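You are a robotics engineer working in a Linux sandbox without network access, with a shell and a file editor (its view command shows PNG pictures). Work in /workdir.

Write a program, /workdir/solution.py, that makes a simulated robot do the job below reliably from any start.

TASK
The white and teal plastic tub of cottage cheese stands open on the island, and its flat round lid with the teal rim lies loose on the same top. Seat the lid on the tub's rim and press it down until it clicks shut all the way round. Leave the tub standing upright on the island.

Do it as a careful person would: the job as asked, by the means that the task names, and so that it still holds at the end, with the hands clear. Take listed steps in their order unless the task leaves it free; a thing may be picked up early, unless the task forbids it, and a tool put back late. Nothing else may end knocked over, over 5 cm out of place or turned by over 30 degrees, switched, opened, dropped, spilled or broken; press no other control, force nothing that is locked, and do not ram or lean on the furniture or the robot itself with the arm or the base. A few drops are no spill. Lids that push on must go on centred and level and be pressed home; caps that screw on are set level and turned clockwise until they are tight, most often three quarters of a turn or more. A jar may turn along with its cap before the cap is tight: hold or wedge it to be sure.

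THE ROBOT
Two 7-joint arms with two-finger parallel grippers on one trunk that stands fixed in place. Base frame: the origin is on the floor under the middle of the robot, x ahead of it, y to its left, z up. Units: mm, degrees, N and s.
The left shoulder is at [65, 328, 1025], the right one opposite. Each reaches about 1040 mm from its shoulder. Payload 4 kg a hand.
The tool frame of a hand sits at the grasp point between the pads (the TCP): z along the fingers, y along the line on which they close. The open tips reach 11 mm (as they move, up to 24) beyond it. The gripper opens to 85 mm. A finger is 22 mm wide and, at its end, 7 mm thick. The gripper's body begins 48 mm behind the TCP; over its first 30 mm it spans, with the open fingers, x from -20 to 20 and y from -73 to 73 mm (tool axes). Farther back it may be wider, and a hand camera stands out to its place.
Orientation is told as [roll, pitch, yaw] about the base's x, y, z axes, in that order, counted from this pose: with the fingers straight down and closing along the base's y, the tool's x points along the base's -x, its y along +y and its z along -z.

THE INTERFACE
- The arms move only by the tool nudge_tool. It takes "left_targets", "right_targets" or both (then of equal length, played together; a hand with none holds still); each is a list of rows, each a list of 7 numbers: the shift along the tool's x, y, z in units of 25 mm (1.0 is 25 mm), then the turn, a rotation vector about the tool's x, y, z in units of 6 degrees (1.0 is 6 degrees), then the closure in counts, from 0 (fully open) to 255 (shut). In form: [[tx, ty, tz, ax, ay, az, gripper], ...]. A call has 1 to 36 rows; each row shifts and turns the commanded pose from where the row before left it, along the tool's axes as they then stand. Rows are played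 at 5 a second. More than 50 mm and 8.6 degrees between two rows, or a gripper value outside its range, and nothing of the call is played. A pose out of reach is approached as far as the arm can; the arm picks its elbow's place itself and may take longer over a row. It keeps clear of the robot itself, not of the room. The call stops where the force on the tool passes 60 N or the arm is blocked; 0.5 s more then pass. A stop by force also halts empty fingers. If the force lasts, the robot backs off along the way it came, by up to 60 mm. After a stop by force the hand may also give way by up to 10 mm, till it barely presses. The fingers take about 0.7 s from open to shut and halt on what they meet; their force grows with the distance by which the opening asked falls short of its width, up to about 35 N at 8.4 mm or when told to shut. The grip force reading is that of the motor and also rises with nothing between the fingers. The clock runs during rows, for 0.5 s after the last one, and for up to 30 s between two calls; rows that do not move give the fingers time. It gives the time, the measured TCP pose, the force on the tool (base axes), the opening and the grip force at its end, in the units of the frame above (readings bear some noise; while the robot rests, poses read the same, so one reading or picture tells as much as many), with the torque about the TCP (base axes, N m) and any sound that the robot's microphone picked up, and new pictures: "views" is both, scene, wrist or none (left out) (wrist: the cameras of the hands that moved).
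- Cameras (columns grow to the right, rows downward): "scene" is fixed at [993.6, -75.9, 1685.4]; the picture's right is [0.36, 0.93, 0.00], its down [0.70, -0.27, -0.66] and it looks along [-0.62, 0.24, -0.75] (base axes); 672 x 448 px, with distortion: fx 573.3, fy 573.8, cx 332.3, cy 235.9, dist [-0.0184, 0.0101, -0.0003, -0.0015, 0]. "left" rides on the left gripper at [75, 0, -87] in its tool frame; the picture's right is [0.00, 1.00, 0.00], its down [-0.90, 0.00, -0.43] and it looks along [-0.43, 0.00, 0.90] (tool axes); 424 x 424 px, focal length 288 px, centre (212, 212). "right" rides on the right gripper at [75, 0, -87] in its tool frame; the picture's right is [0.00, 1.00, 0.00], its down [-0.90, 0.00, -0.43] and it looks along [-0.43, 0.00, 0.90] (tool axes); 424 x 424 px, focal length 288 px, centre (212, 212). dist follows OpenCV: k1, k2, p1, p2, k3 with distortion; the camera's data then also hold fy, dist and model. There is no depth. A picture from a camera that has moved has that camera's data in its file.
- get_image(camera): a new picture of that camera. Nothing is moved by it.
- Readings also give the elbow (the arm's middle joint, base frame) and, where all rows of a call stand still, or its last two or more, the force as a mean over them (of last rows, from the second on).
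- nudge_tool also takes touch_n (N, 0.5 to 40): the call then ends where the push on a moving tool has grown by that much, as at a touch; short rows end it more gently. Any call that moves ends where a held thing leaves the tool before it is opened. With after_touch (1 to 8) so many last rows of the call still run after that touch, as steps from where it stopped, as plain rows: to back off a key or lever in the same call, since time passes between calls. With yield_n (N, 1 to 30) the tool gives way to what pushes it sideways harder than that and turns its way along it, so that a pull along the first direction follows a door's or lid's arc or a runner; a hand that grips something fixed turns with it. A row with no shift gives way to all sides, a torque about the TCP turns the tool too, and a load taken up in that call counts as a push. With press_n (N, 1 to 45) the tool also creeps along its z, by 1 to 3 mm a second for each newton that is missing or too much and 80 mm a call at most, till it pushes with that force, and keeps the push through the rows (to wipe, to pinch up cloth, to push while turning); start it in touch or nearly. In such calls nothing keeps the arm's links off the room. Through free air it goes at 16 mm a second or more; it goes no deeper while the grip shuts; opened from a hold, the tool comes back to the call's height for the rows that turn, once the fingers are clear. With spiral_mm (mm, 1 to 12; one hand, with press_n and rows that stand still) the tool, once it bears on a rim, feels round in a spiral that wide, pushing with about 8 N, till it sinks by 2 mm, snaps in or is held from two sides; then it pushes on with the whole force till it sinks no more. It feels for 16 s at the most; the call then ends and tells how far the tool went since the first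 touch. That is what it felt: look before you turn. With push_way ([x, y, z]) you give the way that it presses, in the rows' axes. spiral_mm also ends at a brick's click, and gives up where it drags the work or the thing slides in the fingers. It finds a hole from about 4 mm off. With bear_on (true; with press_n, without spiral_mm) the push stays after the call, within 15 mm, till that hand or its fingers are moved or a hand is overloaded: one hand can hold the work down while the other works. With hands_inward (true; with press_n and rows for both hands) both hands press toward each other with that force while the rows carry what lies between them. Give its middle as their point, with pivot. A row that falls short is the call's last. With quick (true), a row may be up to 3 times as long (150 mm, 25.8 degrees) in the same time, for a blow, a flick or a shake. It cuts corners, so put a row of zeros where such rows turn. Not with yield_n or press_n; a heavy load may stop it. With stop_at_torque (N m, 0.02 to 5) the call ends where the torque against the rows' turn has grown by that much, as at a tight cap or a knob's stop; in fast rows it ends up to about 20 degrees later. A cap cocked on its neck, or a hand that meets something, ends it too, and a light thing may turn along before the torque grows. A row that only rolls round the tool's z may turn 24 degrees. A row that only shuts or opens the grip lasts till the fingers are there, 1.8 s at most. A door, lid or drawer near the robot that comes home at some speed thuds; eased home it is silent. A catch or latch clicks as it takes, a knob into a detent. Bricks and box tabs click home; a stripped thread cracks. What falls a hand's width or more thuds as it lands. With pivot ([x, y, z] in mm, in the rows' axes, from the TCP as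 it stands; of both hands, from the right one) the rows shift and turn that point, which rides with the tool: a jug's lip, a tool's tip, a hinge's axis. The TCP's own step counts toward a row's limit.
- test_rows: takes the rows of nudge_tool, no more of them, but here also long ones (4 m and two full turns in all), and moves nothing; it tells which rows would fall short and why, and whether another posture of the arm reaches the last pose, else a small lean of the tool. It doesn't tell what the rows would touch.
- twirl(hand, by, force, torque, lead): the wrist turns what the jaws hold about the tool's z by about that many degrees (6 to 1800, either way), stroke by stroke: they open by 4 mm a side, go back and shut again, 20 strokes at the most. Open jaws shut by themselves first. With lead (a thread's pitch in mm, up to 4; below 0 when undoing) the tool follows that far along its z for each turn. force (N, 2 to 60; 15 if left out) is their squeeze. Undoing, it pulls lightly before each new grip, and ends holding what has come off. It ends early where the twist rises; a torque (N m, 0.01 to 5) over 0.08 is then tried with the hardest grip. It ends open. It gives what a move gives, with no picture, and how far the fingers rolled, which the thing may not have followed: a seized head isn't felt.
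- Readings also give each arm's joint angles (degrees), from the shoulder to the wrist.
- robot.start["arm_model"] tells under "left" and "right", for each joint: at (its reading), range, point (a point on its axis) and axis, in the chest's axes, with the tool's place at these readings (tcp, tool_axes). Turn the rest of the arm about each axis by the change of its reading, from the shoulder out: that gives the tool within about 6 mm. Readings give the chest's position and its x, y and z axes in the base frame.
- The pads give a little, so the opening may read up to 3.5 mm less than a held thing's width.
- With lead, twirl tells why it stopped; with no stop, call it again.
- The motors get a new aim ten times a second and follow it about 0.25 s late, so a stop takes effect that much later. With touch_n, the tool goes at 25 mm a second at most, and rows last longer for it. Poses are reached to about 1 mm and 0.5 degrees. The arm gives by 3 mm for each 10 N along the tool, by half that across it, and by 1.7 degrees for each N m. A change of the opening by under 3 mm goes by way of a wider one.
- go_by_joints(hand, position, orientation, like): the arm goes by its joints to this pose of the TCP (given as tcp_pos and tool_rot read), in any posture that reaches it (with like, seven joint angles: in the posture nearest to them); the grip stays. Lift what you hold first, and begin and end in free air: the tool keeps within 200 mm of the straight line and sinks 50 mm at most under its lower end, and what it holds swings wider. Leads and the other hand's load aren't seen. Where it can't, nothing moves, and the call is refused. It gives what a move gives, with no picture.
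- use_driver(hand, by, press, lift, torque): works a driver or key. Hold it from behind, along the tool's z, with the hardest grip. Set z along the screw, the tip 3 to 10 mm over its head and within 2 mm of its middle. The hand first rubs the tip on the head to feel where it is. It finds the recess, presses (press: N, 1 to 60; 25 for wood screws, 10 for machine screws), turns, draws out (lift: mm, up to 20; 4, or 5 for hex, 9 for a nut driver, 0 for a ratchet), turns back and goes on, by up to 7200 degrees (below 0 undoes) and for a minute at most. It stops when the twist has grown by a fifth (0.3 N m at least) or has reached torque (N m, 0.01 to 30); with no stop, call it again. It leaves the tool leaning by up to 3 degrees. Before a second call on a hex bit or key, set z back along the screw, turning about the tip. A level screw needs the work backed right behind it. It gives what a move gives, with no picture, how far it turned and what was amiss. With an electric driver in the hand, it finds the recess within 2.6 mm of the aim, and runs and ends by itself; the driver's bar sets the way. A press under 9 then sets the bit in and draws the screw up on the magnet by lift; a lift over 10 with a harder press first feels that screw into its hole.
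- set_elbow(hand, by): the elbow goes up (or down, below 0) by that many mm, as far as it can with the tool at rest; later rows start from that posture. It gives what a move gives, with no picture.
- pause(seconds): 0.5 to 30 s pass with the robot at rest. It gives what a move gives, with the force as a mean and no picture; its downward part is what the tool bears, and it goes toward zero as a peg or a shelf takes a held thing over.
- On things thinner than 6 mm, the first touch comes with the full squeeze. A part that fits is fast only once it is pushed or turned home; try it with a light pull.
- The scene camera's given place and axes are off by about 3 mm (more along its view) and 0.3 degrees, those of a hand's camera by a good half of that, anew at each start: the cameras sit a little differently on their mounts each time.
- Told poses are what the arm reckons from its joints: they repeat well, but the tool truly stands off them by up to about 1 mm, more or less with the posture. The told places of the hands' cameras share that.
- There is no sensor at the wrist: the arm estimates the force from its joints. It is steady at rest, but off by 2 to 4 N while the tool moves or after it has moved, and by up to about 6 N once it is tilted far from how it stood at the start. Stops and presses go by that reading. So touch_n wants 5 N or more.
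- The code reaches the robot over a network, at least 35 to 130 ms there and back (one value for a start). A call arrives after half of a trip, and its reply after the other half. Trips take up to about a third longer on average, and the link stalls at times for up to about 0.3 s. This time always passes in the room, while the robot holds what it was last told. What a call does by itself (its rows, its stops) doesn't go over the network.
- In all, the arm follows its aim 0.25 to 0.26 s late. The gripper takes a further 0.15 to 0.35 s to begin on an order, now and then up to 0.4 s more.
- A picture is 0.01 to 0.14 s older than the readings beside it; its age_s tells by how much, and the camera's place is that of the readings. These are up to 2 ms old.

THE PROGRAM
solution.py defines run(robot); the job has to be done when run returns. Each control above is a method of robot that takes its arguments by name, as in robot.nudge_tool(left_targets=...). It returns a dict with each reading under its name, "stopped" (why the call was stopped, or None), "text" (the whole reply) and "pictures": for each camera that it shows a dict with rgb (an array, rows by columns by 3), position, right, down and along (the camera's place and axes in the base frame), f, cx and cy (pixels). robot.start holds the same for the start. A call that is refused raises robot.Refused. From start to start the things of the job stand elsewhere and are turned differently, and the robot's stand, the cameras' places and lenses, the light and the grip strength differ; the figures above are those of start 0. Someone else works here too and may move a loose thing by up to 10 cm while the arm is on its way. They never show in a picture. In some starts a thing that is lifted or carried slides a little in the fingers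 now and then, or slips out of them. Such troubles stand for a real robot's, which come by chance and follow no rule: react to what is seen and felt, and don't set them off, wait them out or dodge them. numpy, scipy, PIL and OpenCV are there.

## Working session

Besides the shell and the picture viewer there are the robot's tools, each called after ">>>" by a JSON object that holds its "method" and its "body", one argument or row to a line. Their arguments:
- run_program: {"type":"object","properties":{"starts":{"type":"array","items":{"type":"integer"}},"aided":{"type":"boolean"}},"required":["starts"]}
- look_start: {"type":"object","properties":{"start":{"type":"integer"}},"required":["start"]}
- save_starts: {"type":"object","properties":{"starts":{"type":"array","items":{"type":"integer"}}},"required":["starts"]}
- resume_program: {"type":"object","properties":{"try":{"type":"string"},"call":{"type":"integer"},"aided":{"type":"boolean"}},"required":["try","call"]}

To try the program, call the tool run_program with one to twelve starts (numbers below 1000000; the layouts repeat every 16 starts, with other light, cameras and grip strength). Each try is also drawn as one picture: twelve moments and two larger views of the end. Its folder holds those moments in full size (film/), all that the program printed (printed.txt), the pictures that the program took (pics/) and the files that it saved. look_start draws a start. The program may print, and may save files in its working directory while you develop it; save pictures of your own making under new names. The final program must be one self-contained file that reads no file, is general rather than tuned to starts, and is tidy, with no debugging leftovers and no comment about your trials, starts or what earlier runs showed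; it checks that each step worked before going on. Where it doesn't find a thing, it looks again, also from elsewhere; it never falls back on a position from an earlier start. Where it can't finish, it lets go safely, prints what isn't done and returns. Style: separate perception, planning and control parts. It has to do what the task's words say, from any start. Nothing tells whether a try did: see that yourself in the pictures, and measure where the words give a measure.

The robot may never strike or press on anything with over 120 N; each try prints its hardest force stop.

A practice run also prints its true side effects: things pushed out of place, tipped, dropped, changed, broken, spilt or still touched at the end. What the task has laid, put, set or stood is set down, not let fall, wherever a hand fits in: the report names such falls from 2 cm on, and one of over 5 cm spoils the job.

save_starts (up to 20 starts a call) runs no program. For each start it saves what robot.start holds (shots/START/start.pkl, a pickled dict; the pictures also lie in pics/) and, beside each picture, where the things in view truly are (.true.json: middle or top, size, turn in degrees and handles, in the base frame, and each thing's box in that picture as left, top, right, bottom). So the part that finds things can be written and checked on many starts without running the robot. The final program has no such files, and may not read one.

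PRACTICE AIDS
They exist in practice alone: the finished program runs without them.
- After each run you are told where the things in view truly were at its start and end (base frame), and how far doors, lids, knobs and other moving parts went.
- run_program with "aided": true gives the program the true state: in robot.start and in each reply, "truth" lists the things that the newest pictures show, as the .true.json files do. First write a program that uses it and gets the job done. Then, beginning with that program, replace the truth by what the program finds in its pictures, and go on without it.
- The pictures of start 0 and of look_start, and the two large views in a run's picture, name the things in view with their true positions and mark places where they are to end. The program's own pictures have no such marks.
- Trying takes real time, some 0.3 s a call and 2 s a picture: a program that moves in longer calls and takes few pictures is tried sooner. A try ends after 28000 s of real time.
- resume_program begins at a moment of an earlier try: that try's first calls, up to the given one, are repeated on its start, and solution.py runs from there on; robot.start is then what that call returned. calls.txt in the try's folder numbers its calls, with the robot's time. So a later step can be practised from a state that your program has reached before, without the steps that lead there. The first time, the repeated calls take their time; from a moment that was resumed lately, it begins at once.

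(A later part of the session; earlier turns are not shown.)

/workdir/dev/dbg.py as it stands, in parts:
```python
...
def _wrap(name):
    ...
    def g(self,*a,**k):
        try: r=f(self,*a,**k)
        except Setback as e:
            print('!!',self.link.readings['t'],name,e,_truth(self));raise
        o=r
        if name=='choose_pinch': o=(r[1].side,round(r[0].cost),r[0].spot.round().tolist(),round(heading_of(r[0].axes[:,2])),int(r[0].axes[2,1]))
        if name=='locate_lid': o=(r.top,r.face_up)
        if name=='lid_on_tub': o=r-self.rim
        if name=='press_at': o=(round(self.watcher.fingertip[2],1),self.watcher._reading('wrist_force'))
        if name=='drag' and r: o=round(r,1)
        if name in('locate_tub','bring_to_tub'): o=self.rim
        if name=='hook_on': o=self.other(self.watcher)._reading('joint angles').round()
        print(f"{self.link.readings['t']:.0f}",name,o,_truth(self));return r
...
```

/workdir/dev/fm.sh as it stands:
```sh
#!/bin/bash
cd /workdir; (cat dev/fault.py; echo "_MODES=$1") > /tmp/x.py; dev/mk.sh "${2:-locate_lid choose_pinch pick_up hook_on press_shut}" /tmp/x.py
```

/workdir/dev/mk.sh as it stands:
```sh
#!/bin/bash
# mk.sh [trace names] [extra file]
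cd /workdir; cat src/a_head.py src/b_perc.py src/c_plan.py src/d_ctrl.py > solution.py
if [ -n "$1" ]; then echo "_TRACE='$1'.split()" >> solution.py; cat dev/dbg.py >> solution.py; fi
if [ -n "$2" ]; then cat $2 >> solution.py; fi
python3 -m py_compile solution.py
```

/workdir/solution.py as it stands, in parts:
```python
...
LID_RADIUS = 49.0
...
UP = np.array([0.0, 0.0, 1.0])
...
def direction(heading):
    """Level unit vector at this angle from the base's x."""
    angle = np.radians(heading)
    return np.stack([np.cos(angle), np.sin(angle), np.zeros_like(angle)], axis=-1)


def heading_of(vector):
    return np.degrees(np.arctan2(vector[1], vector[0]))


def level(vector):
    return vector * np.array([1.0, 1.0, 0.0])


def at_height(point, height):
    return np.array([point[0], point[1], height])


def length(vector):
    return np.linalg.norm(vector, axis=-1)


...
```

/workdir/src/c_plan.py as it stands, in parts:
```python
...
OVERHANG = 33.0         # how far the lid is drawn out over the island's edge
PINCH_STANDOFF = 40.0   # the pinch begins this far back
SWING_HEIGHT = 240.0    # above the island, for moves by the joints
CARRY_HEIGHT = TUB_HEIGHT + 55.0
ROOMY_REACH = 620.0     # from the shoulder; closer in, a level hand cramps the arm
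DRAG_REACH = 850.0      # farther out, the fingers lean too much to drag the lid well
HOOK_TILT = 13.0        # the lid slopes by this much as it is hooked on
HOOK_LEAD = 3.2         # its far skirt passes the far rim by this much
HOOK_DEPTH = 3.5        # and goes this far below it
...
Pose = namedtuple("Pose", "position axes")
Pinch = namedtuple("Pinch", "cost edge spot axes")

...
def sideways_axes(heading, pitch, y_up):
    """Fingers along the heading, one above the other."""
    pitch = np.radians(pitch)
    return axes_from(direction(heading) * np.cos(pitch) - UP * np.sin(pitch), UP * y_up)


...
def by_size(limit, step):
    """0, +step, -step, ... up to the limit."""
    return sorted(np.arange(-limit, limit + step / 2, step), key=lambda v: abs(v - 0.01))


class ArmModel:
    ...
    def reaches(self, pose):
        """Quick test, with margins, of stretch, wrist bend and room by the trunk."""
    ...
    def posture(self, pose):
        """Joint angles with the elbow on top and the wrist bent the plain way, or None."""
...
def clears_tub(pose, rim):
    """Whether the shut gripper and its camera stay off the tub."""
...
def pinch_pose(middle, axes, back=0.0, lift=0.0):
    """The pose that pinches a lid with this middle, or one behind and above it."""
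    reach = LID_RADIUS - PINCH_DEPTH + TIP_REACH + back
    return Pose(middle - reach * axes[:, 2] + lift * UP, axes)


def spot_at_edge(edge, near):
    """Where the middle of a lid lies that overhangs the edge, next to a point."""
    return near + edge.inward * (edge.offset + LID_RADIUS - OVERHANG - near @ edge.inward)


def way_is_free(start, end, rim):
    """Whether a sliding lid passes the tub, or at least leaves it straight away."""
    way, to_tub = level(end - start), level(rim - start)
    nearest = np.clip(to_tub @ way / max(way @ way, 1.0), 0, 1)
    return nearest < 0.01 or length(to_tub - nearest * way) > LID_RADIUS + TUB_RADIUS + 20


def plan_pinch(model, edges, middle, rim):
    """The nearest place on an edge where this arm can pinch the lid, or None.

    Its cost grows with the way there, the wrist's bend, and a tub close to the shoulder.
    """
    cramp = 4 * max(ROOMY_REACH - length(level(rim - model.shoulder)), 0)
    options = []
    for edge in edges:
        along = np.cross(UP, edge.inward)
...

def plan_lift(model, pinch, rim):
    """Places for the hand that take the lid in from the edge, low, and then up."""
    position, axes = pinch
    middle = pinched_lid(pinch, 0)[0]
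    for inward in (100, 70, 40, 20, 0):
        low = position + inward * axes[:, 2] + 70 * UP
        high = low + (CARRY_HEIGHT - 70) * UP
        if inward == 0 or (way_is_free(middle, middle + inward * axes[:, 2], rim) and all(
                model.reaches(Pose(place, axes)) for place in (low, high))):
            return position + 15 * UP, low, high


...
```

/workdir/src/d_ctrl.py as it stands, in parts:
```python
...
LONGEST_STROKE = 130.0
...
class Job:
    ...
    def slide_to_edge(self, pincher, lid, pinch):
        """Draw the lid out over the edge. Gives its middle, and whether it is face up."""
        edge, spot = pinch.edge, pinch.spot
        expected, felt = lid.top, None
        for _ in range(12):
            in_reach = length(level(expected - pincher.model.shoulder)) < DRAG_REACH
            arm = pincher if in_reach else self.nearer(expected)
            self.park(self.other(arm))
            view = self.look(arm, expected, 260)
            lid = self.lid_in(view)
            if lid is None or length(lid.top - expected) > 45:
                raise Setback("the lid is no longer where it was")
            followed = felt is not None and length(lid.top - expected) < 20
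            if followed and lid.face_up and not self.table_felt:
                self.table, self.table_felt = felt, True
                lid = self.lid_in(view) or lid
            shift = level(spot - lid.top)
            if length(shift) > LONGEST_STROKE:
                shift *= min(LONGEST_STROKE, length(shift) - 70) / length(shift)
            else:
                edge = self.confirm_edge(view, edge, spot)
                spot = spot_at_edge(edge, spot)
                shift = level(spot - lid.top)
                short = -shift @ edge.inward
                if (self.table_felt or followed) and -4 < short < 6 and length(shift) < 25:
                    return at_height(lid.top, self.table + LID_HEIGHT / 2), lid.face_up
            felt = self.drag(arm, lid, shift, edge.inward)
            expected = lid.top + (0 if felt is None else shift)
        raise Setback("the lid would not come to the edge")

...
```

```bash
cd /workdir; cat src/b_perc.py
```

```text
# ----------------------------------------------------------------------------
# Perception
# ----------------------------------------------------------------------------

Circle = namedtuple("Circle", "centre radius share")
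Lid = namedtuple("Lid", "top face_up")
Edge = namedtuple("Edge", "inward offset first last")


class View:
    """One picture with its camera, and the colour maps made from it."""

    def __init__(self, picture, tool=None, gap=FULL_GAP):
        self.origin = np.array(picture["position"], float)
        self.axes = np.array([picture[k] for k in ("right", "down", "along")], float)
        self.matrix = np.array([[picture["f"], 0, picture["cx"]],
                                [0, picture.get("fy", picture["f"]), picture["cy"]],
                                [0, 0, 1]], float)
        self.distortion = np.array(picture.get("dist", np.zeros(5)), float)
        rgb = np.asarray(picture["rgb"], np.float32)
        self.free = np.ones(rgb.shape[:2], np.float32)
        if tool is not None:
            self._mask_fingers(tool, gap)

        soft = cv2.GaussianBlur(rgb, (0, 0), 1.5)
        high, low = soft.max(axis=2), soft.min(axis=2)
        plain = (high - low < 0.3 * high) & (high > 40) & (self.free > 0)
        grey = np.median(soft[plain], axis=0) if plain.sum() > 500 else np.full(3, 100.0)
        balanced = cv2.GaussianBlur(rgb, (0, 0), 0.7) / grey.astype(np.float32)
        red, green, blue = cv2.split(balanced)
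        self.red = red
        self.light = (red + green + blue) / 3
        self.teal = (np.minimum(green, blue) - red) / (self.light + 0.2)
        self.brown = (red - np.minimum(green, blue)) / (self.light + 0.1)

    def _mask_fingers(self, tool, gap):
        position, axes = tool
        half = gap / 2
        tip = (13, half - 2, half + 12, TIP_REACH + 2 - 13 * (gap / FULL_GAP) ** 2)
        pad = (14, half - 2, half + 20, tip[3] - 42)
        knuckle = (21, half - 2, half + 36, tip[3] - 44)
        palm = (22, min(half, 10) - 2, 75, -64)
        for pair in ((tip, pad), (knuckle, palm), (palm, (40, -2, 40, -66))):
            for side in (-1, 1):
                corners = np.array([[sign * x, side * y, z] for x, inner, outer, z in pair
                                    for sign in (-1, 1) for y in (inner, outer)])
                pixels = self.project(position + corners @ axes.T)
                cv2.fillConvexPoly(self.free, cv2.convexHull(pixels.astype(np.int32)), 0)

    def mask_arm(self, joints):
        """Count what lies behind the arm through these points as hidden."""
        points = np.linspace(joints[:-1], joints[1:], 16).reshape(-1, 3)
        depths = (points - self.origin) @ self.axes[2]
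        for pixel, depth in zip(self.project(points), depths):
            if depth > LIMB_RADIUS:
                cv2.circle(self.free, pixel.astype(int).tolist(),
                           int(self.matrix[0, 0] * LIMB_RADIUS / depth), 0, cv2.FILLED)

    def project(self, points):
        local = (points - self.origin) @ self.axes.T
        depth = np.maximum(local[..., 2], 1.0)
        x, y = np.clip(local[..., 0] / depth, -4, 4), np.clip(local[..., 1] / depth, -4, 4)
        k1, k2, p1, p2, k3 = self.distortion
        r2 = np.minimum(x * x + y * y, 1.0)
        gain = 1 + r2 * (k1 + r2 * (k2 + r2 * k3))
        bent = np.stack([x * gain + 2 * p1 * x * y + p2 * (r2 + 2 * x * x),
                         y * gain + 2 * p2 * x * y + p1 * (r2 + 2 * y * y)], axis=-1)
        pixels = bent * self.matrix.diagonal()[:2] + self.matrix[:2, 2] - 0.5
        return np.where(local[..., 2:] > 1.0, pixels, -1000.0)

    def rays(self, pixels):
        flat = cv2.undistortPoints(pixels.reshape(-1, 1, 2) + 0.5, self.matrix, self.distortion)
        return np.column_stack([flat[:, 0], np.ones(len(flat))]) @ self.axes

    def sample(self, image, points):
        """Values of a map at a 2-D array of points; NaN where they are hidden."""
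        pixels = self.project(points).astype(np.float32)
        values = cv2.remap(image, pixels, None, cv2.INTER_LINEAR)
        seen = cv2.remap(self.free, pixels, None, cv2.INTER_LINEAR) > 0.99
        return np.where(seen, values, np.nan)

    def slide_to_height(self, point, height):
        """The point on the same line of sight at another height."""
        ray = point - self.origin
        return self.origin + ray * (height - self.origin[2]) / ray[2]

    def true_place(self, circle, radius):
        """Where a circle of known radius has to be to look like this one."""
        return self.origin + (circle.centre - self.origin) * radius / circle.radius


def ring_of(normal, count=72):
    """Unit vectors all round a normal."""
    first = np.cross([0.0, 1.0, 0.0], normal)
    first /= length(first)
    angles = np.linspace(0, 2 * np.pi, count, endpoint=False)
    return np.outer(np.cos(angles), first) + np.outer(np.sin(angles), np.cross(normal, first))


def fit_circle(view, image, centre, radius, reach, least_step, normal=UP, spokes=None):
    """Fit the circle, within reach of a guess, across which the map falls outward.

    The result's share tells how much of the whole round lies on it.
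    """
    full = ring_of(normal)
    spokes = full if spokes is None else spokes
    pixel = length(centre - view.origin) / view.matrix[0, 0]
    tolerance = max(0.5, 0.7 * pixel)
    random = np.random.default_rng(0)
    share = 0.0
    for span in (max(reach, 4 * pixel), 4 * pixel):
        radii = radius + np.arange(-span, span, pixel / 4)
        profiles = view.sample(image, centre + spokes[:, None] * radii[:, None])
        falls = np.nan_to_num(profiles[:, :-8] - profiles[:, 8:])
        peak = falls.max(axis=1)
        found = peak > least_step
        if found.sum() < 12:
            return None
        near = np.abs(np.arange(falls.shape[1]) - falls.argmax(axis=1)[:, None]) <= 6
        weights = (np.maximum(falls - peak[:, None] / 2, 0) * near)[found]
        offsets = spokes[found] * (weights @ radii[4:-4] / weights.sum(axis=1))[:, None]

        # |p - c| = r is linear in c and in r^2 - |c|^2.
        plane = full[[0, len(full) // 4]]
        points = offsets @ plane.T
        design = np.column_stack([2 * points, np.ones(len(points))])
        squares = (points ** 2).sum(axis=1)
        picks = random.integers(len(points), size=(150, 3))
        trials = (np.linalg.pinv(design[picks]) @ squares[picks][..., None])[..., 0]
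        sizes = np.sqrt(np.abs(trials[:, 2] + (trials[:, :2] ** 2).sum(axis=1)))
        misses = np.abs(length(points - trials[:, None, :2]) - sizes[:, None])
        misses[np.abs(sizes - radius) > span] = np.inf
        on = misses[np.minimum(misses, tolerance).sum(axis=1).argmin()] < tolerance
        for _ in range(2):
            if on.sum() < 12:
                return None
            best = np.linalg.lstsq(design[on], squares[on], rcond=None)[0]
            radius = np.sqrt(best[2] + best[:2] @ best[:2])
            on = np.abs(length(points - best[:2]) - radius) < tolerance
        centre = centre + best[:2] @ plane
        share = on.sum() / len(full)
    return Circle(centre, radius, share)


def share_above(view, image, centre, radius, threshold, normal=UP):
    """How much of the visible part of a ring exceeds a threshold."""
    values = view.sample(image, (centre + radius * ring_of(normal))[None])
    return (values > threshold).sum() / max(np.isfinite(values).sum(), 1)


def fit_label(view, guess, reach, normal=UP):
    """The white label inside the lid's teal ring, in the plane through the guess."""
    label = fit_circle(view, view.red, guess, LABEL_RADIUS, reach, 0.15, normal)
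    if label is None or label.share < 0.4:
        return None
    inside, near, outside, far = (
        share_above(view, view.teal, label.centre, k * label.radius, 0.15, normal)
        for k in (0.8, 1.1, 1.2, 1.3))
    if inside < 0.3 and near > 0.7 and far < 0.35:
        # Under glare the bead stands out more than the label's edge.
        return label._replace(radius=label.radius * LABEL_RADIUS / BEAD_RADIUS)
    return label if inside < 0.3 and outside > 0.7 else None


def find_lid(view):
    """The lid, lying level anywhere in this view, placed by its apparent size."""
    teal = ((view.teal > 0.25) & (view.free > 0)).astype(np.uint8)
    teal = cv2.morphologyEx(teal, cv2.MORPH_OPEN, np.ones((2, 2)))
    outlines = cv2.findContours(teal, cv2.RETR_EXTERNAL, cv2.CHAIN_APPROX_NONE)[0]
    for outline in sorted(outlines, key=len, reverse=True)[:8]:
        rays = view.rays(outline.astype(float))
        if len(outline) < 50 or rays[:, 2].max() > -0.3:
            continue
        middle, size = cv2.minEnclosingCircle((rays[:, :2] / -rays[:, 2:]).astype(np.float32))
        guess = view.origin + np.array([*middle, -1.0]) * LID_RADIUS / size
        label = fit_label(view, guess, 11.0)
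        if label is not None:
            return Lid(view.true_place(label, LABEL_RADIUS) + UP * LABEL_DEPTH, True)
        rim = fit_circle(view, view.teal, guess, LID_RADIUS, 6.0, 0.15)
        if rim is not None and rim.share > 0.55 and all(
                share_above(view, view.teal, rim.centre, r, 0.2) > 0.9 for r in (10, 25, 40)):
            return Lid(view.true_place(rim, LID_RADIUS), False)
    return None


def lid_lies_at(view, middle):
    """Whether the lid's teal ring shows there in a slanting view, within the camera's error."""
    tops = (middle + (LID_HEIGHT / 2 + offset) * UP for offset in range(-6, 7, 2))
    return any(share_above(view, view.teal, top, LID_RADIUS - 7, 0.15) > 0.6 for top in tops)


def pinched_lid(tool, droop):
    """The middle and the normal of a lid pinched at its edge, which droops by an angle."""
    position, axes = tool
    ahead, top = axes[:, 2], axes[:, 1] * np.sign(axes[2, 1])
    hinge = position + (TIP_REACH - PINCH_DEPTH + 2) * ahead - LID_HEIGHT / 2 * top
    cos, sin = np.cos(np.radians(droop)), np.sin(np.radians(droop))
    normal = cos * top + sin * ahead
    return hinge + (LID_RADIUS - 2) * (cos * ahead - sin * top) + LID_HEIGHT / 2 * normal, normal


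def fit_droop(view, tool):
    """How far the pinched lid droops, by its outline in the same hand's view, or None."""
    # The underside need not look teal, so the space within the skirt is bridged.
    teal = np.clip(view.teal / 0.11, 0, 2) * view.free
    within = cv2.morphologyEx((teal > 1.9).astype(np.uint8), cv2.MORPH_CLOSE, np.ones((1, 31)))
    evidence = (np.maximum(teal, 2 * within) - 1) * view.free
    best, best_score = None, 1000.0
    for droop in range(-24, 50):
        middle, normal = pinched_lid(tool, droop)
        ring = middle + LID_RADIUS * ring_of(normal, 36)
        for offset in range(-6, 7):
            rims = [ring + offset * UP + side * LID_HEIGHT / 2 * normal for side in (-1, 1)]
            hull = cv2.convexHull(np.rint(view.project(np.vstack(rims))).astype(np.int32))
            inside = cv2.fillConvexPoly(np.zeros(evidence.shape, np.uint8), hull, 1)
            score = evidence[inside > 0].sum()
            if score > best_score:
                best, best_score = droop, score
    return best


def tub_candidates(views, table, count=3):
    """Likely places of the tub's rim, best first, by its bright outline on the dark top."""
    xs, ys = np.meshgrid(np.arange(150, 1100, 8.0), np.arange(-700, 700, 8.0))
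    places = np.column_stack([xs.ravel(), ys.ravel(), np.full(xs.size, table + TUB_HEIGHT)])
    spokes = ring_of(UP, 20)
    total = np.zeros(len(places))
    for view in views:
        shrink = 1 - TUB_HEIGHT / max(view.origin[2] - table, 1.0)
        if shrink < 0.2:
            continue
        white = np.clip((view.light - 1.1) / 0.3, 0, 1) * (view.brown < 0.25)
        tub_like = cv2.GaussianBlur(np.maximum(white, view.teal > 0.3).astype(np.float32),
                                    (0, 0), 1.5)
        # The foot as it appears in the plane of the rim, and the outline round both.
        to_foot = level(view.origin - places) * (1 - shrink)
        foot_radius = TUB_FOOT_RADIUS * shrink
        on_foot = (to_foot @ spokes.T + foot_radius > TUB_RADIUS)[..., None]
        outline = places[:, None] + np.where(on_foot, to_foot[:, None] + foot_radius * spokes,
                                             TUB_RADIUS * spokes)
        core = places[:, None] + to_foot[:, None] * np.linspace(-0.1, 1, len(spokes))[:, None]
        inside, outside, middle = (view.sample(tub_like, points) for points in
                                   (outline - 6 * spokes, outline + 8 * spokes, core))
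        score = np.nan_to_num(inside - outside - 0.25) + 0.5 * np.nan_to_num(middle - 0.7)
        total += score.mean(axis=1)
    found = []
    while len(found) < count and total.max() > 0.15:
        found.append(places[total.argmax()])
        total[length(places - found[-1]) < 70] = 0
    return found


def fit_tub(view, guess, reach=20.0):
    """The middle of the open tub's rim, seen from above, at the guess's height."""
    rim = Circle(guess, TUB_RADIUS, 0.0)
    for span in (reach, 4.0):
        spokes = ring_of(UP)
        taper = (TUB_RADIUS - TUB_FOOT_RADIUS) / TUB_HEIGHT
        wall_hidden = (spokes - taper * UP) @ (view.origin - rim.centre) < TUB_RADIUS
        rim = fit_circle(view, view.light, rim.centre, TUB_RADIUS, span, 0.12,
                         spokes=spokes[wall_hidden])
        if rim is None:
            return None
    round_enough = rim.share > 0.55 * wall_hidden.mean() and abs(rim.radius - TUB_RADIUS) < 2.0
    white = share_above(view, view.light, rim.centre, TUB_RADIUS - 4, 1.1) > 0.7
    lid_like = any(share_above(view, view.teal, rim.centre, TUB_RADIUS + offset, 0.2) > 0.6
                   for offset in (-4, 5))
    return rim.centre if round_enough and white and not lid_like else None


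def tub_emerged(before, after, rim, ahead):
    """Whether, between two views from one place, the tub came out from under the held lid."""
    spokes = ring_of(UP, 36)
    radii = LID_RADIUS + np.arange(7, 31, 4)
    points = rim + spokes[spokes @ ahead > -0.8, None] * radii[:, None]
    was = before.sample(cv2.dilate(before.light, np.ones((3, 3))), points)
    now = after.sample(after.light, points)
    teal = np.maximum(*(view.sample(view.teal, points) for view in (before, after)))
    return ((now > 1.25) & (now > 1.2 * was) & (teal < 0.15)).sum() > 3


def tub_moved_with_lid(view, rim, lid_top):
    """Whether the tub has left its place too. A lid that is off alone bares the bright rim."""
    offset = length(level(lid_top - rim))
    if not FAR_OUT < offset < TUB_RADIUS - 7:
        return offset > FAR_OUT
    spokes = direction(heading_of(rim - lid_top) + np.arange(-35.0, 36.0, 5.0))
    radii = TUB_RADIUS + np.arange(-3.0, 6.0, 0.5)
    light = view.sample(view.light, rim + spokes[:, None] * radii[:, None])
    across = np.median(np.nan_to_num(light), axis=0)
    return across[:8].max() - across[-5:].mean() < 0.3


def find_edges(views, table, around, half_size, cell):
    """Straight edges of the island's top in a square round a point that lies on it.

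    An edge is the line inward . p = offset; first and last bound the part seen,
    measured along UP x inward.
    """
    steps = np.arange(-half_size, half_size, cell)
    xs, ys = np.meshgrid(around[0] + steps, around[1] + steps)
    grid = np.stack([xs, ys, np.full_like(xs, table)], axis=-1)
    votes, seen = np.zeros(xs.shape), np.zeros(xs.shape)
    for view in views:
        floor = ((view.brown > 0.15) & (view.light < 1.2)) | (view.light < 0.5)
        stone = view.sample(1 - floor.astype(np.float32), grid)
        votes += np.nan_to_num(stone)
        seen += np.isfinite(stone)
    stone = np.where(seen > 0, votes / np.maximum(seen, 1), 0.5)
    top = (cv2.GaussianBlur(stone, (0, 0), 4.0 / cell) > 0.52) & (seen > 0)
    labels = cv2.connectedComponents(top.astype(np.uint8))[1]
    nearby = labels[top & (length(level(grid - around)) < 120)]
    if len(nearby) == 0:
        return []
    top = labels == np.bincount(nearby).argmax()
    outline = max(cv2.findContours(top.astype(np.uint8), cv2.RETR_EXTERNAL,
                                   cv2.CHAIN_APPROX_NONE)[0], key=len)[:, 0]
    known = cv2.erode((seen > 0).astype(np.uint8), np.ones((7, 7)), borderValue=0) > 0
    border = grid[outline[:, 1], outline[:, 0]][known[outline[:, 1], outline[:, 0]]]

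    edges = []
    normals = direction(np.arange(0.0, 180.0, 0.5))
    band = 1.0 + 1.5 * cell
    while len(border) * cell > 70 and len(edges) < 4:
        depths = np.sort(border @ normals.T, axis=0).T
        counts = np.array([np.searchsorted(d, d + band) - np.arange(len(d)) for d in depths])
        row, column = np.unravel_index(counts.argmax(), counts.shape)
        if counts.max() * cell < 70:
            break
        distance = np.abs(border @ normals[row] - depths[row, column] - band / 2)
        points, border = border[distance < band], border[distance > 4 * band]
        middle = points.mean(axis=0)
        inward = np.array([*np.linalg.svd((points - middle)[:, :2], full_matrices=False)[2][1], 0])
        inward *= np.sign(((grid[top] - middle) @ inward).mean())
        if ((grid[top] - middle) @ inward < -25).mean() < 0.06:
            along = points @ np.cross(UP, inward)
            edges.append(Edge(inward, middle @ inward - cell / 2, along.min(), along.max()))
    return edges
```

```bash
cd /workdir; dev/fm.sh "{4:'over 55 0',9:'over 55 0',7:'over 50 20',0:'over 55 -20',5:'beside',8:'over 60 10',10:'drop',11:'over 45 -30'}"; md5sum solution.py
```

```text
478a98071dba2bbb03b17e3094ec6674  solution.py
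```

>>> {"method": "run_program", "body": {
  "starts": [4,9,7,0,5,8,10,11],
  "aided": true
}}

```text
start 4: the program ran to its end; ended at 355 s after 204 calls; force stops 0; side effects: none; picture: runs/114_start4/film.png
truly, at the start (base frame, mm): dairy tub middle [774.0, 223.0, 969.0], turned -83.0 degrees; lid middle [679.0, -169.0, 919.0], turned -45.0 degrees
truly, at the end (base frame, mm): dairy tub middle [774.0, 223.0, 969.0], turned -81.0 degrees; lid middle [774.0, 223.0, 1022.0], turned -11.0 degrees
truly, parts that move: island cupboard right door turns from 0 (shut) to 95 (open) degrees: 0 at the start, 0 to 0 on the way, 0 at the end
MODE 4 over 55 0
18 locate_lid (array([ 678.7, -166.2,  922.4]), True) tub[774, 223, 969]t0 lid[679, -169, 919]t0
18 choose_pinch ('right', 65, [633.0, -213.0, 918.0], 46, 1) tub[774, 223, 969]t0 lid[679, -169, 919]t0
85 pick_up None tub[774, 223, 969]t0 lid[704, -146, 1081]t3
   INJECT drop tub[774, 223, 969]t0 lid[891, 306, 936]t180
!! 96.6 hook_on the lid has slipped out of the fingers tub[774, 223, 969]t0 lid[891, 306, 936]t180
Setback: the lid has slipped out of the fingers.
112 locate_lid (array([893.6, 307.2, 922.5]), False) tub[774, 223, 969]t0 lid[891, 306, 936]t180
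131 choose_pinch ('left', 527, [575.0, 626.0, 918.0], -38, -1) tub[774, 223, 969]t0 lid[891, 306, 936]t180
Setback: the lid is no longer where it was.
188 locate_lid (array([764.3, 447.4, 922.5]), False) tub[774, 223, 969]t0 lid[763, 447, 919]t180
188 choose_pinch ('left', 333, [582.0, 629.0, 918.0], -37, -1) tub[774, 223, 969]t0 lid[763, 447, 919]t180
271 pick_up None tub[774, 223, 969]t0 lid[659, 566, 1081]t3
296 hook_on [ -64.   50.    5.   78.   96. -104. -142.] tub[774, 223, 969]t0 lid[777, 224, 1026]t5
   heard snap 317.8 {'press_n': 24.0}
320 press_shut None tub[774, 223, 969]t0 lid[774, 223, 1022]t0
The lid is shut all round and the tub stands on the island.

start 9: the program ran to its end; ended at 654 s after 394 calls; force stops 0; side effects: none; picture: runs/114_start9/film.png
truly, at the start (base frame, mm): dairy tub middle [778.0, -21.0, 969.0], turned 123.0 degrees; lid middle [679.0, -99.0, 919.0], turned -45.0 degrees
truly, at the end (base frame, mm): dairy tub middle [780.0, -19.0, 969.0], turned 115.0 degrees
truly, parts that move: island cupboard right door turns from 0 (shut) to 95 (open) degrees: 0 at the start, 0 to 0 on the way, 0 at the end
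MODE 9 over 55 0
17 locate_lid (array([678.5, -99.2, 923.8]), True) tub[778, -21, 969]t0 lid[679, -99, 919]t0
17 choose_pinch ('right', 69, [630.0, -148.0, 919.0], 45, 1) tub[778, -21, 969]t0 lid[679, -99, 919]t0
65 pick_up None tub[778, -21, 969]t0 lid[686, -90, 1082]t1
   >> TUB MOVED [774.0, -23.0, 971.0] [780. -19. 969.] 72.9
   INJECT drop tub[780, -19, 969]t0 lid[911, 30, 919]t180
!! 75.2 hook_on the lid has slipped out of the fingers tub[780, -19, 969]t0 lid[911, 30, 919]t180
Setback: the lid has slipped out of the fingers.
90 locate_lid (array([911.2,  26.7, 922.7]), False) tub[780, -19, 969]t0 lid[911, 30, 919]t180
!! 144.4 choose_pinch found no edge where a hand can pinch the lid tub[780, -19, 969]t0 lid[911, 30, 919]t180
Setback: found no edge where a hand can pinch the lid.
162 locate_lid (array([911.4,  26.8, 922.7]), False) tub[780, -19, 969]t0 lid[911, 30, 919]t180
!! 215.2 choose_pinch found no edge where a hand can pinch the lid tub[780, -19, 969]t0 lid[911, 30, 919]t180
Setback: found no edge where a hand can pinch the lid.
248 locate_lid (array([911.4,  26.6, 922.7]), False) tub[780, -19, 969]t0 lid[911, 30, 919]t180
!! 304.7 choose_pinch found no edge where a hand can pinch the lid tub[780, -19, 969]t0 lid[911, 30, 919]t180
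Setback: found no edge where a hand can pinch the lid.
322 locate_lid (array([911.6,  26.9, 922.7]), False) tub[780, -19, 969]t0 lid[911, 30, 919]t180
!! 379.4 choose_pinch found no edge where a hand can pinch the lid tub[780, -19, 969]t0 lid[911, 30, 919]t180
Setback: found no edge where a hand can pinch the lid.
414 locate_lid (array([911.2,  26.8, 922.7]), False) tub[780, -19, 969]t0 lid[911, 30, 919]t180
!! 474.2 choose_pinch found no edge where a hand can pinch the lid tub[780, -19, 969]t0 lid[911, 30, 919]t180
Setback: found no edge where a hand can pinch the lid.
508 locate_lid (array([911.7,  26.5, 922.7]), False) tub[780, -19, 969]t0 lid[911, 30, 919]t180
!! 565.8 choose_pinch found no edge where a hand can pinch the lid tub[780, -19, 969]t0 lid[911, 30, 919]t180
Setback: found no edge where a hand can pinch the lid.
596 locate_lid (array([911.4,  26.5, 922.7]), False) tub[780, -19, 969]t0 lid[911, 30, 919]t180
!! 653.9 choose_pinch found no edge where a hand can pinch the lid tub[780, -19, 969]t0 lid[911, 30, 919]t180
Setback: found no edge where a hand can pinch the lid.
Not done: the lid is not shut on the tub.

start 7: the program ran to its end; ended at 312 s after 176 calls; force stops 0; side effects: none; picture: runs/114_start7/film.png
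truly, at the start (base frame, mm): dairy tub middle [737.0, 262.0, 969.0], turned -162.0 degrees
truly, at the end (base frame, mm): dairy tub middle [743.0, 262.0, 969.0], turned -164.0 degrees; lid middle [743.0, 262.0, 1022.0], turned -67.0 degrees
truly, parts that move: island cupboard right door turns from 0 (shut) to 95 (open) degrees: 0 at the start, 0 to 0 on the way, 0 at the end
MODE 7 over 50 20
18 locate_lid (array([ 714.9, -134.2,  921.9]), True) tub[737, 262, 969]t0 lid[714, -134, 919]t0
18 choose_pinch ('right', 67, [668.0, -182.0, 917.0], 45, 1) tub[737, 262, 969]t0 lid[714, -134, 919]t0
70 pick_up None tub[737, 262, 969]t0 lid[743, -106, 1082]t2
   >> TUB MOVED [734.0, 260.0, 970.0] [743. 261. 969.] 78.5
   INJECT drop tub[743, 261, 969]t0 lid[808, 404, 919]t180
!! 81.0 hook_on the lid has slipped out of the fingers tub[743, 261, 969]t0 lid[808, 404, 919]t180
Setback: the lid has slipped out of the fingers.
98 locate_lid (array([810.5, 401.1, 921.9]), False) tub[743, 261, 969]t0 lid[808, 404, 919]t180
117 choose_pinch ('left', 398, [583.0, 629.0, 917.0], -38, -1) tub[743, 261, 969]t0 lid[808, 404, 919]t180
226 pick_up None tub[743, 261, 969]t0 lid[663, 572, 1077]t5
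252 hook_on [ -64.   50.    4.   77.   96. -103. -142.] tub[743, 261, 969]t0 lid[748, 262, 1026]t7
   heard snap 275.1 {'press_n': 24.0}
277 press_shut None tub[743, 262, 969]t0 lid[743, 262, 1022]t0
The lid is shut all round and the tub stands on the island.

start 0: the program ran to its end; ended at 374 s after 205 calls; force stops 0; side effects: none; picture: runs/114_start0/film.png
truly, at the start (base frame, mm): dairy tub middle [709.0, 247.0, 969.0], turned 84.0 degrees; lid middle [643.0, -64.0, 919.0], turned -45.0 degrees
truly, at the end (base frame, mm): dairy tub middle [710.0, 253.0, 969.0], turned 84.0 degrees; lid middle [710.0, 253.0, 1022.0], turned 123.0 degrees
truly, parts that move: island cupboard right door turns from 0 (shut) to 95 (open) degrees: 0 at the start, 0 to 0 on the way, 0 at the end
MODE 0 over 55 -20
17 locate_lid (array([645.9, -65.2, 925.8]), True) tub[709, 247, 969]t0 lid[643, -64, 919]t0
17 choose_pinch ('right', 78, [627.0, -141.0, 921.0], 45, 1) tub[709, 247, 969]t0 lid[643, -64, 919]t0
84 pick_up None tub[709, 247, 969]t0 lid[696, -69, 1082]t2
   >> TUB MOVED [707.0, 245.0, 970.0] [710. 253. 969.] 93.6
   INJECT drop tub[710, 253, 969]t0 lid[842, 308, 919]t180
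!! 96.0 hook_on the lid has slipped out of the fingers tub[710, 253, 969]t0 lid[842, 308, 919]t180
Setback: the lid has slipped out of the fingers.
111 locate_lid (array([841.3, 311.2, 923.6]), False) tub[710, 253, 969]t0 lid[842, 308, 919]t180
131 choose_pinch ('left', 603, [515.0, 698.0, 919.0], -30, -1) tub[710, 253, 969]t0 lid[842, 308, 919]t180
288 pick_up None tub[710, 253, 969]t0 lid[599, 650, 1082]t2
315 hook_on [ -75.   50.    3.   76.   99. -106. -142.] tub[710, 253, 969]t0 lid[712, 252, 1026]t4
   heard snap 334.4 {'press_n': 12.0}
338 press_shut None tub[710, 253, 969]t0 lid[710, 253, 1022]t0
The lid is shut all round and the tub stands on the island.

start 5: the program ran to its end; ended at 262 s after 158 calls; force stops 0; side effects: none; picture: runs/114_start5/film.png
truly, at the start (base frame, mm): dairy tub middle [637.0, 131.0, 969.0], turned -118.0 degrees; lid middle [714.0, -134.0, 919.0], turned -45.0 degrees
truly, at the end (base frame, mm): dairy tub middle [636.0, 129.0, 969.0], turned -117.0 degrees; lid middle [636.0, 129.0, 1022.0], turned 141.0 degrees
truly, parts that move: island cupboard right door turns from 0 (shut) to 95 (open) degrees: 0 at the start, 0 to 0 on the way, 0 at the end
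MODE 5 beside
18 locate_lid (array([ 716.5, -135.1,  923.4]), True) tub[637, 131, 969]t0 lid[714, -134, 919]t0
18 choose_pinch ('right', 66, [670.0, -182.0, 919.0], 45, 1) tub[637, 131, 969]t0 lid[714, -134, 919]t0
87 pick_up None tub[637, 131, 969]t0 lid[738, -110, 1082]t2
   heard thud 92.5 {}
   INJECT drop tub[637, 131, 969]t0 lid[608, -33, 919]t180
!! 96.2 hook_on the lid has slipped out of the fingers tub[637, 131, 969]t0 lid[608, -33, 919]t180
Setback: the lid has slipped out of the fingers.
114 locate_lid (array([611.1, -33.8, 922.9]), False) tub[637, 131, 969]t0 lid[608, -33, 919]t180
114 choose_pinch ('right', 80, [582.0, -92.0, 918.0], 53, 1) tub[637, 131, 969]t0 lid[608, -33, 919]t180
168 pick_up None tub[637, 131, 969]t0 lid[643, -18, 1082]t2
193 hook_on [-58.  78. -97. 130.  -6. -20.  -8.] tub[637, 131, 969]t0 lid[640, 137, 1026]t7
   heard snap 223.7 {'touch_n': 38.0}
228 press_shut None tub[636, 129, 969]t0 lid[636, 129, 1022]t0
The lid is shut all round and the tub stands on the island.

start 8: the program ran to its end; ended at 647 s after 364 calls; force stops 0; side effects: none; picture: runs/114_start8/film.png
truly, at the start (base frame, mm): dairy tub middle [701.0, -67.0, 969.0], turned 176.0 degrees; lid middle [410.0, 50.0, 919.0], turned -90.0 degrees
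truly, at the end (base frame, mm): dairy tub middle [724.0, -68.0, 969.0], turned -133.0 degrees
one tub[701, -67, 969]t0 lid[478, -137, 1058]t34
   >> TUB MOVED [701.0, -67.0, 969.0] [743. -54. 977.] 124.3
   >> TUB MOVED [743.0, -54.0, 977.0] [737. -57. 976.] 126.8
   >> TUB MOVED [737.0, -57.0, 976.0] [724. -66. 969.] 127.9
   INJECT drop tub[724, -66, 969]t0 lid[741, -33, 1023]t12
!! 130.3 hook_on the lid has slipped out of the fingers tub[724, -66, 969]t0 lid[741, -33, 1023]t12
Setback: the lid has slipped out of the fingers.
152 locate_lid (array([ 738.7,  -36.3, 1027.3]), True) tub[724, -66, 969]t0 lid[741, -33, 1023]t12
   stop 173.9 stopped in row 8 (left hand): the arm was blocked; the commanded pose is now the measured one
   stop 241.1 stopped in row 8 (left hand): the arm was blocked; the commanded pose is now the measured one
!! 247.1 press_shut the lid does not lie on the tub tub[724, -68, 969]t0 lid[756, 52, 919]t180
Setback: the lid does not lie on the tub.
252 locate_lid (array([755.3,  51.2, 923. ]), False) tub[724, -68, 969]t0 lid[756, 52, 919]t180
!! 308.3 choose_pinch found no edge where a hand can pinch the lid tub[724, -68, 969]t0 lid[756, 52, 919]t180
Setback: found no edge where a hand can pinch the lid.
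317 locate_lid (array([754.7,  51.2, 923. ]), False) tub[724, -68, 969]t0 lid[756, 52, 919]t180
!! 377.2 choose_pinch found no edge where a hand can pinch the lid tub[724, -68, 969]t0 lid[756, 52, 919]t180
Setback: found no edge where a hand can pinch the lid.
386 locate_lid (array([755.2,  51. , 923. ]), False) tub[724, -68, 969]t0 lid[756, 52, 919]t180
!! 444.5 choose_pinch found no edge where a hand can pinch the lid tub[724, -68, 969]t0 lid[756, 52, 919]t180
Setback: found no edge where a hand can pinch the lid.
453 locate_lid (array([755.4,  51.1, 923. ]), False) tub[724, -68, 969]t0 lid[756, 52, 919]t180
!! 509.1 choose_pinch found no edge where a hand can pinch the lid tub[724, -68, 969]t0 lid[756, 52, 919]t180
Setback: found no edge where a hand can pinch the lid.
518 locate_lid (array([755.3,  51.2, 923. ]), False) tub[724, -68, 969]t0 lid[756, 52, 919]t180
!! 576.6 choose_pinch found no edge where a hand can pinch the lid tub[724, -68, 969]t0 lid[756, 52, 919]t180
Setback: found no edge where a hand can pinch the lid.
586 locate_lid (array([755.2,  50.9, 923. ]), False) tub[724, -68, 969]t0 lid[756, 52, 919]t180
!! 646.9 choose_pinch found no edge where a hand can pinch the lid tub[724, -68, 969]t0 lid[756, 52, 919]t180
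Setback: found no edge where a hand can pinch the lid.
Not done: the lid is not shut on the tub.

start 10: the program ran to its end; ended at 255 s after 156 calls; force stops 0; side effects: none; picture: runs/114_start10/film.png
truly, at the start (base frame, mm): dairy tub middle [452.0, 398.0, 969.0], turned -171.0 degrees; lid middle [679.0, -99.0, 919.0], turned -45.0 degrees
truly, at the end (base frame, mm): dairy tub middle [452.0, 398.0, 969.0], turned -171.0 degrees; lid middle [452.0, 398.0, 1022.0], turned 152.0 degrees
truly, parts that move: island cupboard right door turns from 0 (shut) to 95 (open) degrees: 0 at the start, 0 to 0 on the way, 0 at the end
MODE 10 drop
19 locate_lid (array([680. , -98. , 922.7]), True) tub[452, 398, 969]t0 lid[679, -99, 919]t0
19 choose_pinch ('right', 66, [634.0, -146.0, 918.0], 46, 1) tub[452, 398, 969]t0 lid[679, -99, 919]t0
86 pick_up None tub[452, 398, 969]t0 lid[703, -74, 1080]t2
   INJECT drop tub[452, 398, 969]t0 lid[682, -101, 919]t180
Setback: the lid has slipped out of the fingers.
113 locate_lid (array([ 682.5, -100.1,  923. ]), False) tub[452, 398, 969]t0 lid[682, -101, 919]t180
113 choose_pinch ('right', 64, [638.0, -146.0, 918.0], 46, 1) tub[452, 398, 969]t0 lid[682, -101, 919]t180
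162 pick_up None tub[452, 398, 969]t0 lid[703, -78, 1082]t2
190 hook_on [-61.  77. -94. 125.  -0. -18. -13.] tub[452, 398, 969]t0 lid[454, 401, 1026]t6
   heard snap 218.6 {'touch_n': 38.0}
223 press_shut None tub[452, 398, 969]t0 lid[452, 398, 1022]t0
The lid is shut all round and the tub stands on the island.

start 11: the program ran to its end; ended at 270 s after 163 calls; force stops 0; side effects: none; picture: runs/114_start11/film.png
truly, at the start (base frame, mm): dairy tub middle [593.0, 104.0, 969.0], turned -79.0 degrees; lid middle [643.0, -134.0, 919.0], turned -45.0 degrees
truly, at the end (base frame, mm): dairy tub middle [593.0, 104.0, 969.0], turned -83.0 degrees; lid middle [593.0, 104.0, 1022.0], turned -11.0 degrees
truly, parts that move: island cupboard right door turns from 0 (shut) to 95 (open) degrees: 0 at the start, 0 to 0 on the way, 0 at the end
MODE 11 over 45 -30
18 locate_lid (array([ 643.9, -135.2,  924.7]), True) tub[593, 104, 969]t0 lid[643, -134, 919]t0
18 choose_pinch ('right', 69, [611.0, -196.0, 920.0], 45, 1) tub[593, 104, 969]t0 lid[643, -134, 919]t0
67 pick_up None tub[593, 104, 969]t0 lid[686, -119, 1082]t2
   INJECT drop tub[593, 104, 969]t0 lid[679, 35, 919]t180
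!! 77.9 hook_on the lid has slipped out of the fingers tub[593, 104, 969]t0 lid[679, 35, 919]t180
Setback: the lid has slipped out of the fingers.
!! 85.7 locate_lid go_by_joints was refused: it found no way there; nothing moved tub[593, 104, 969]t0 lid[679, 35, 919]t180
Setback: go_by_joints was refused: it found no way there; nothing moved.
95 locate_lid (array([680.7,  37.5, 923.2]), False) tub[593, 104, 969]t0 lid[679, 35, 919]t180
95 choose_pinch ('right', 226, [564.0, -138.0, 918.0], 53, 1) tub[593, 104, 969]t0 lid[679, 35, 919]t180
181 pick_up None tub[593, 104, 969]t0 lid[619, -63, 1082]t2
203 hook_on [-69.  77. -96. 131.   9. -11. -23.] tub[593, 104, 969]t0 lid[595, 107, 1026]t6
   heard snap 232.7 {'touch_n': 38.0}
237 press_shut None tub[593, 104, 969]t0 lid[593, 104, 1022]t0
The lid is shut all round and the tub stands on the island.
```

```bash
cd /workdir; python3 - <<'EOF'
import re
p='src/c_plan.py'; s=open(p).read()
s=s.replace('''Pinch = namedtuple("Pinch", "cost edge spot axes")''','''Pinch = namedtuple("Pinch", "cost edge via spot axes")''')
s=s.replace('''DRAG_REACH = 850.0      # farther out, the fingers lean too much to drag the lid well
''','''DRAG_REACH = 850.0      # farther out, the fingers lean too much to drag the lid well
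DETOUR_RADIUS = 180.0   # a lid behind the tub is slid round it at this distance
''')
old=s[s.index('def plan_pinch('):s.index('def plan_lift(')]
new='''def plan_slide(start, end, rim, edges):
    """The cost of sliding the lid, and the point it passes to get round the tub, if any."""
    if way_is_free(start, end, rim):
        return length(end - start), None
    ring = at_height(rim, end[2]) + DETOUR_RADIUS * direction(np.arange(0.0, 360.0, 15.0))
    detours = [(2 * DETOUR_RADIUS + length(via - start) + length(end - via), via) for via in ring
               if way_is_free(start, via, rim) and way_is_free(via, end, rim)
               and all(depth_from(edge, via) > 80 for edge in edges)]
    return min(detours, key=lambda detour: detour[0], default=(np.inf, None))


def plan_pinch(model, edges, middle, rim):
    """The nearest place on an edge where this arm can pinch the lid, or None.

    Its cost grows with the way there, the wrist's bend, and a tub close to the shoulder.
    """
    cramp = 4 * max(ROOMY_REACH - length(level(rim - model.shoulder)), 0)
    options = []
    for edge in edges:
        along = np.cross(UP, edge.inward)
        for shift in by_size(400, 20):
            spot = spot_at_edge(edge, middle + shift * along)
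            if (edge.first + 50 < spot @ along < edge.last - 50
                    and all(depth_from(other, spot) > 80 for other in edges if other is not edge)):
                cost, via = plan_slide(middle, spot, rim, edges)
                options += [(cost + 2 * abs(turn), edge, via, spot, turn)
                            for turn in by_size(15, 7.5) if np.isfinite(cost)]
    for cost, edge, via, spot, turn in sorted(options, key=lambda option: option[0]):
        choices = []
        for y_up in (1, -1):
            axes = sideways_axes(heading_of(edge.inward) + turn, 0, y_up)
            poses = [pinch_pose(spot, axes, back, lift) for back in (PINCH_STANDOFF, 0)
                     for lift in (SWING_HEIGHT, CARRY_HEIGHT / 2, 0)]
            if all(model.reaches(pose) and clears_tub(pose, rim) for pose in poses):
                angles = model.posture(poses[0])
                if angles is not None:
                    strain = 3 * max(abs(angles[5]) - 85, 0)
                    pinch = Pinch(cost + strain + cramp, edge, via, spot, axes)
                    choices.append((abs(angles[6]), pinch))
        if choices:
            return min(choices, key=lambda choice: choice[0])[1]
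    return None


'''
s=s.replace(old,new)
s=s.replace('''def spot_at_edge(edge, near):
    """Where the middle of a lid lies that overhangs the edge, next to a point."""
    return near + edge.inward * (edge.offset + LID_RADIUS - OVERHANG - near @ edge.inward)
''','''def depth_from(edge, point):
    """How far in on the island a point lies."""
    return point @ edge.inward - edge.offset


def spot_at_edge(edge, near):
    """Where the middle of a lid lies that overhangs the edge, next to a point."""
    return near + edge.inward * (LID_RADIUS - OVERHANG - depth_from(edge, near))
''')
open(p,'w').write(s)
p='src/d_ctrl.py'; s=open(p).read()
s=s.replace('''        edge, spot = pinch.edge, pinch.spot
        expected, felt = lid.top, None
        for _ in range(12):''','''        edge, via, spot = pinch.edge, pinch.via, pinch.spot
        expected, felt = lid.top, None
        for _ in range(14):''')
s=s.replace('''            shift = level(spot - lid.top)
            if length(shift) > LONGEST_STROKE:
                shift *= min(LONGEST_STROKE, length(shift) - 70) / length(shift)
''','''            if via is not None and length(via - lid.top) < 25:
                via = None
            shift = level((spot if via is None else via) - lid.top)
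            if via is not None:
                shift *= min(LONGEST_STROKE / length(shift), 1.0)
            elif length(shift) > LONGEST_STROKE:
                shift *= min(LONGEST_STROKE, length(shift) - 70) / length(shift)
''')
open(p,'w').write(s)
EOF
sed -i "s/r\[0\].spot.round().tolist(),/r[0].via,r[0].spot.round().tolist(),/" dev/dbg.py
dev/mk.sh; awk 'length>100' solution.py; cat runs/114_start9/calls.txt | sed -n 40,70p | cut -c1-150; cat dev/resume.py
```

```text
40 69.6 s nudge_tool
41 71.9 s nudge_tool
42 72.9 s nudge_tool
43 75.2 s nudge_tool
44 75.3 s get_image
45 76.2 s nudge_tool
46 78.6 s nudge_tool
47 80.3 s nudge_tool
48 81.0 s nudge_tool
49 81.1 s get_image
50 81.2 s get_image
51 82.1 s nudge_tool
52 87.2 s go_by_joints
53 88.5 s nudge_tool
54 88.5 s get_image
55 90.4 s nudge_tool
56 90.5 s get_image
57 90.5 s get_image
58 94.9 s nudge_tool
59 98.3 s nudge_tool
60 100.8 s nudge_tool
61 100.9 s get_image
62 100.9 s get_image
63 104.1 s nudge_tool
64 104.1 s get_image
65 104.2 s get_image
66 109.2 s nudge_tool
67 109.3 s get_image
68 109.3 s get_image
69 112.2 s nudge_tool
70 112.2 s get_image

_MODEL={'left': {'at': [107.28, -12.4, 62.91, 74.83, 11.75, 110.46, 139.1], 'range': [[-175.0, 175.0], [-126.0, 126.0], [-175.0, 175.0], [2.0, 145.0], [-175.0, 175.0], [-117.0, 117.0], [-175.0, 175.0]], 'point': [[60.0, 330.0, -128.4], [65.1, 328.4, 0.0], [84.6, 369.7, 205.5], [93.6, 408.4, 412.2], [237.1, 276.5, 486.3], [312.2, 211.6, 523.4], [312.1, 211.3, 355.9]], 'axis': [[0.0, 0.0, -1.0], [0.9549, -0.2971, 0.0], [0.0638, 0.2051, 0.9767], [0.6931, 0.695, -0.1912], [0.7097, -0.6115, 0.35], [0.6529, 0.7574, -0.0005], [0.0001, -0.0007, -1.0]], 'slides': [False, False, False, False, False, False, False], 'tcp': [312.1, 211.2, 213.9], 'tool_axes': [[-1.0, -0.0023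, -0.0001], [-0.0023, 1.0, -0.0007], [0.0001, -0.0007, -1.0]]}, 'right': {'at': [40.57, 14.82, -1.55, 67.9, 0.45, 97.22, 138.02], 'range': [[-175.0, 175.0], [-126.0, 126.0], [-175.0, 175.0], [2.0, 145.0], [-175.0, 175.0], [-117.0, 117.0], [-175.0, 175.0]], 'point': [[60.0, -330.0, -128.4], [63.5, -334.1, 0.0], [108.5, -303.9, 203.4], [145.1, -264.2, 406.8], [294.4, -121.1, 433.3], [372.4, -50.6, 446.7], [372.5, -50.5, 279.3]], 'axis': [[0.0, 0.0, 1.0], [-0.6504, 0.7596, 0.0], [-0.1943, -0.1663, -0.9667], [-0.67, 0.7423, 0.0069], [-0.7369, -0.664, -0.1269], [-0.6693, 0.743, -0.0008], [-0.0014, -0.0001, 1.0]], 'slides': [False, False, False, False, False, False, False], 'tcp': [372.7, -50.4, 137.2], 'tool_axes': [[-1.0, -0.0005, -0.0014], [-0.0005, 1.0, 0.0001], [0.0014, 0.0001, -1.0]]}}
def resumed(robot,closures=(0,0),rim=None):
    job=Job.__new__(Job)
    robot.start.setdefault("arm_model",_MODEL)
    robot.start.setdefault("chest position",[0,-0.3,1025.])
    job.link=Link(robot)
    if "left_tcp_pos" not in robot.start or "right_tcp_pos" not in robot.start: job.link.call("pause",seconds=0.5)
    job.arms=[Arm(job.link,s) for s in("right","left")]
    for a,c in zip(job.arms,closures): a.closure=c
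    job.hand_views=[];job.start_height=1160;job.overhead={a:a.pose.axes[2,2]<-0.3 for a in job.arms}
    job.table=914.;job.table_felt=True;job.rim=None if rim is None else np.array(rim,float);job.picked_at=None;job.hold_retried=False;job.watcher=job.arms[1];job.survey=[]
    return job
```

```bash
cd /workdir; dev/fm.sh "{9:'over 55 0',8:'beside',1:'over 55 0',2:'over 55 0',3:'over 55 0',5:'over 55 0',6:'over 55 10',11:'over 55 0'}"
```

```text
(no output)
```

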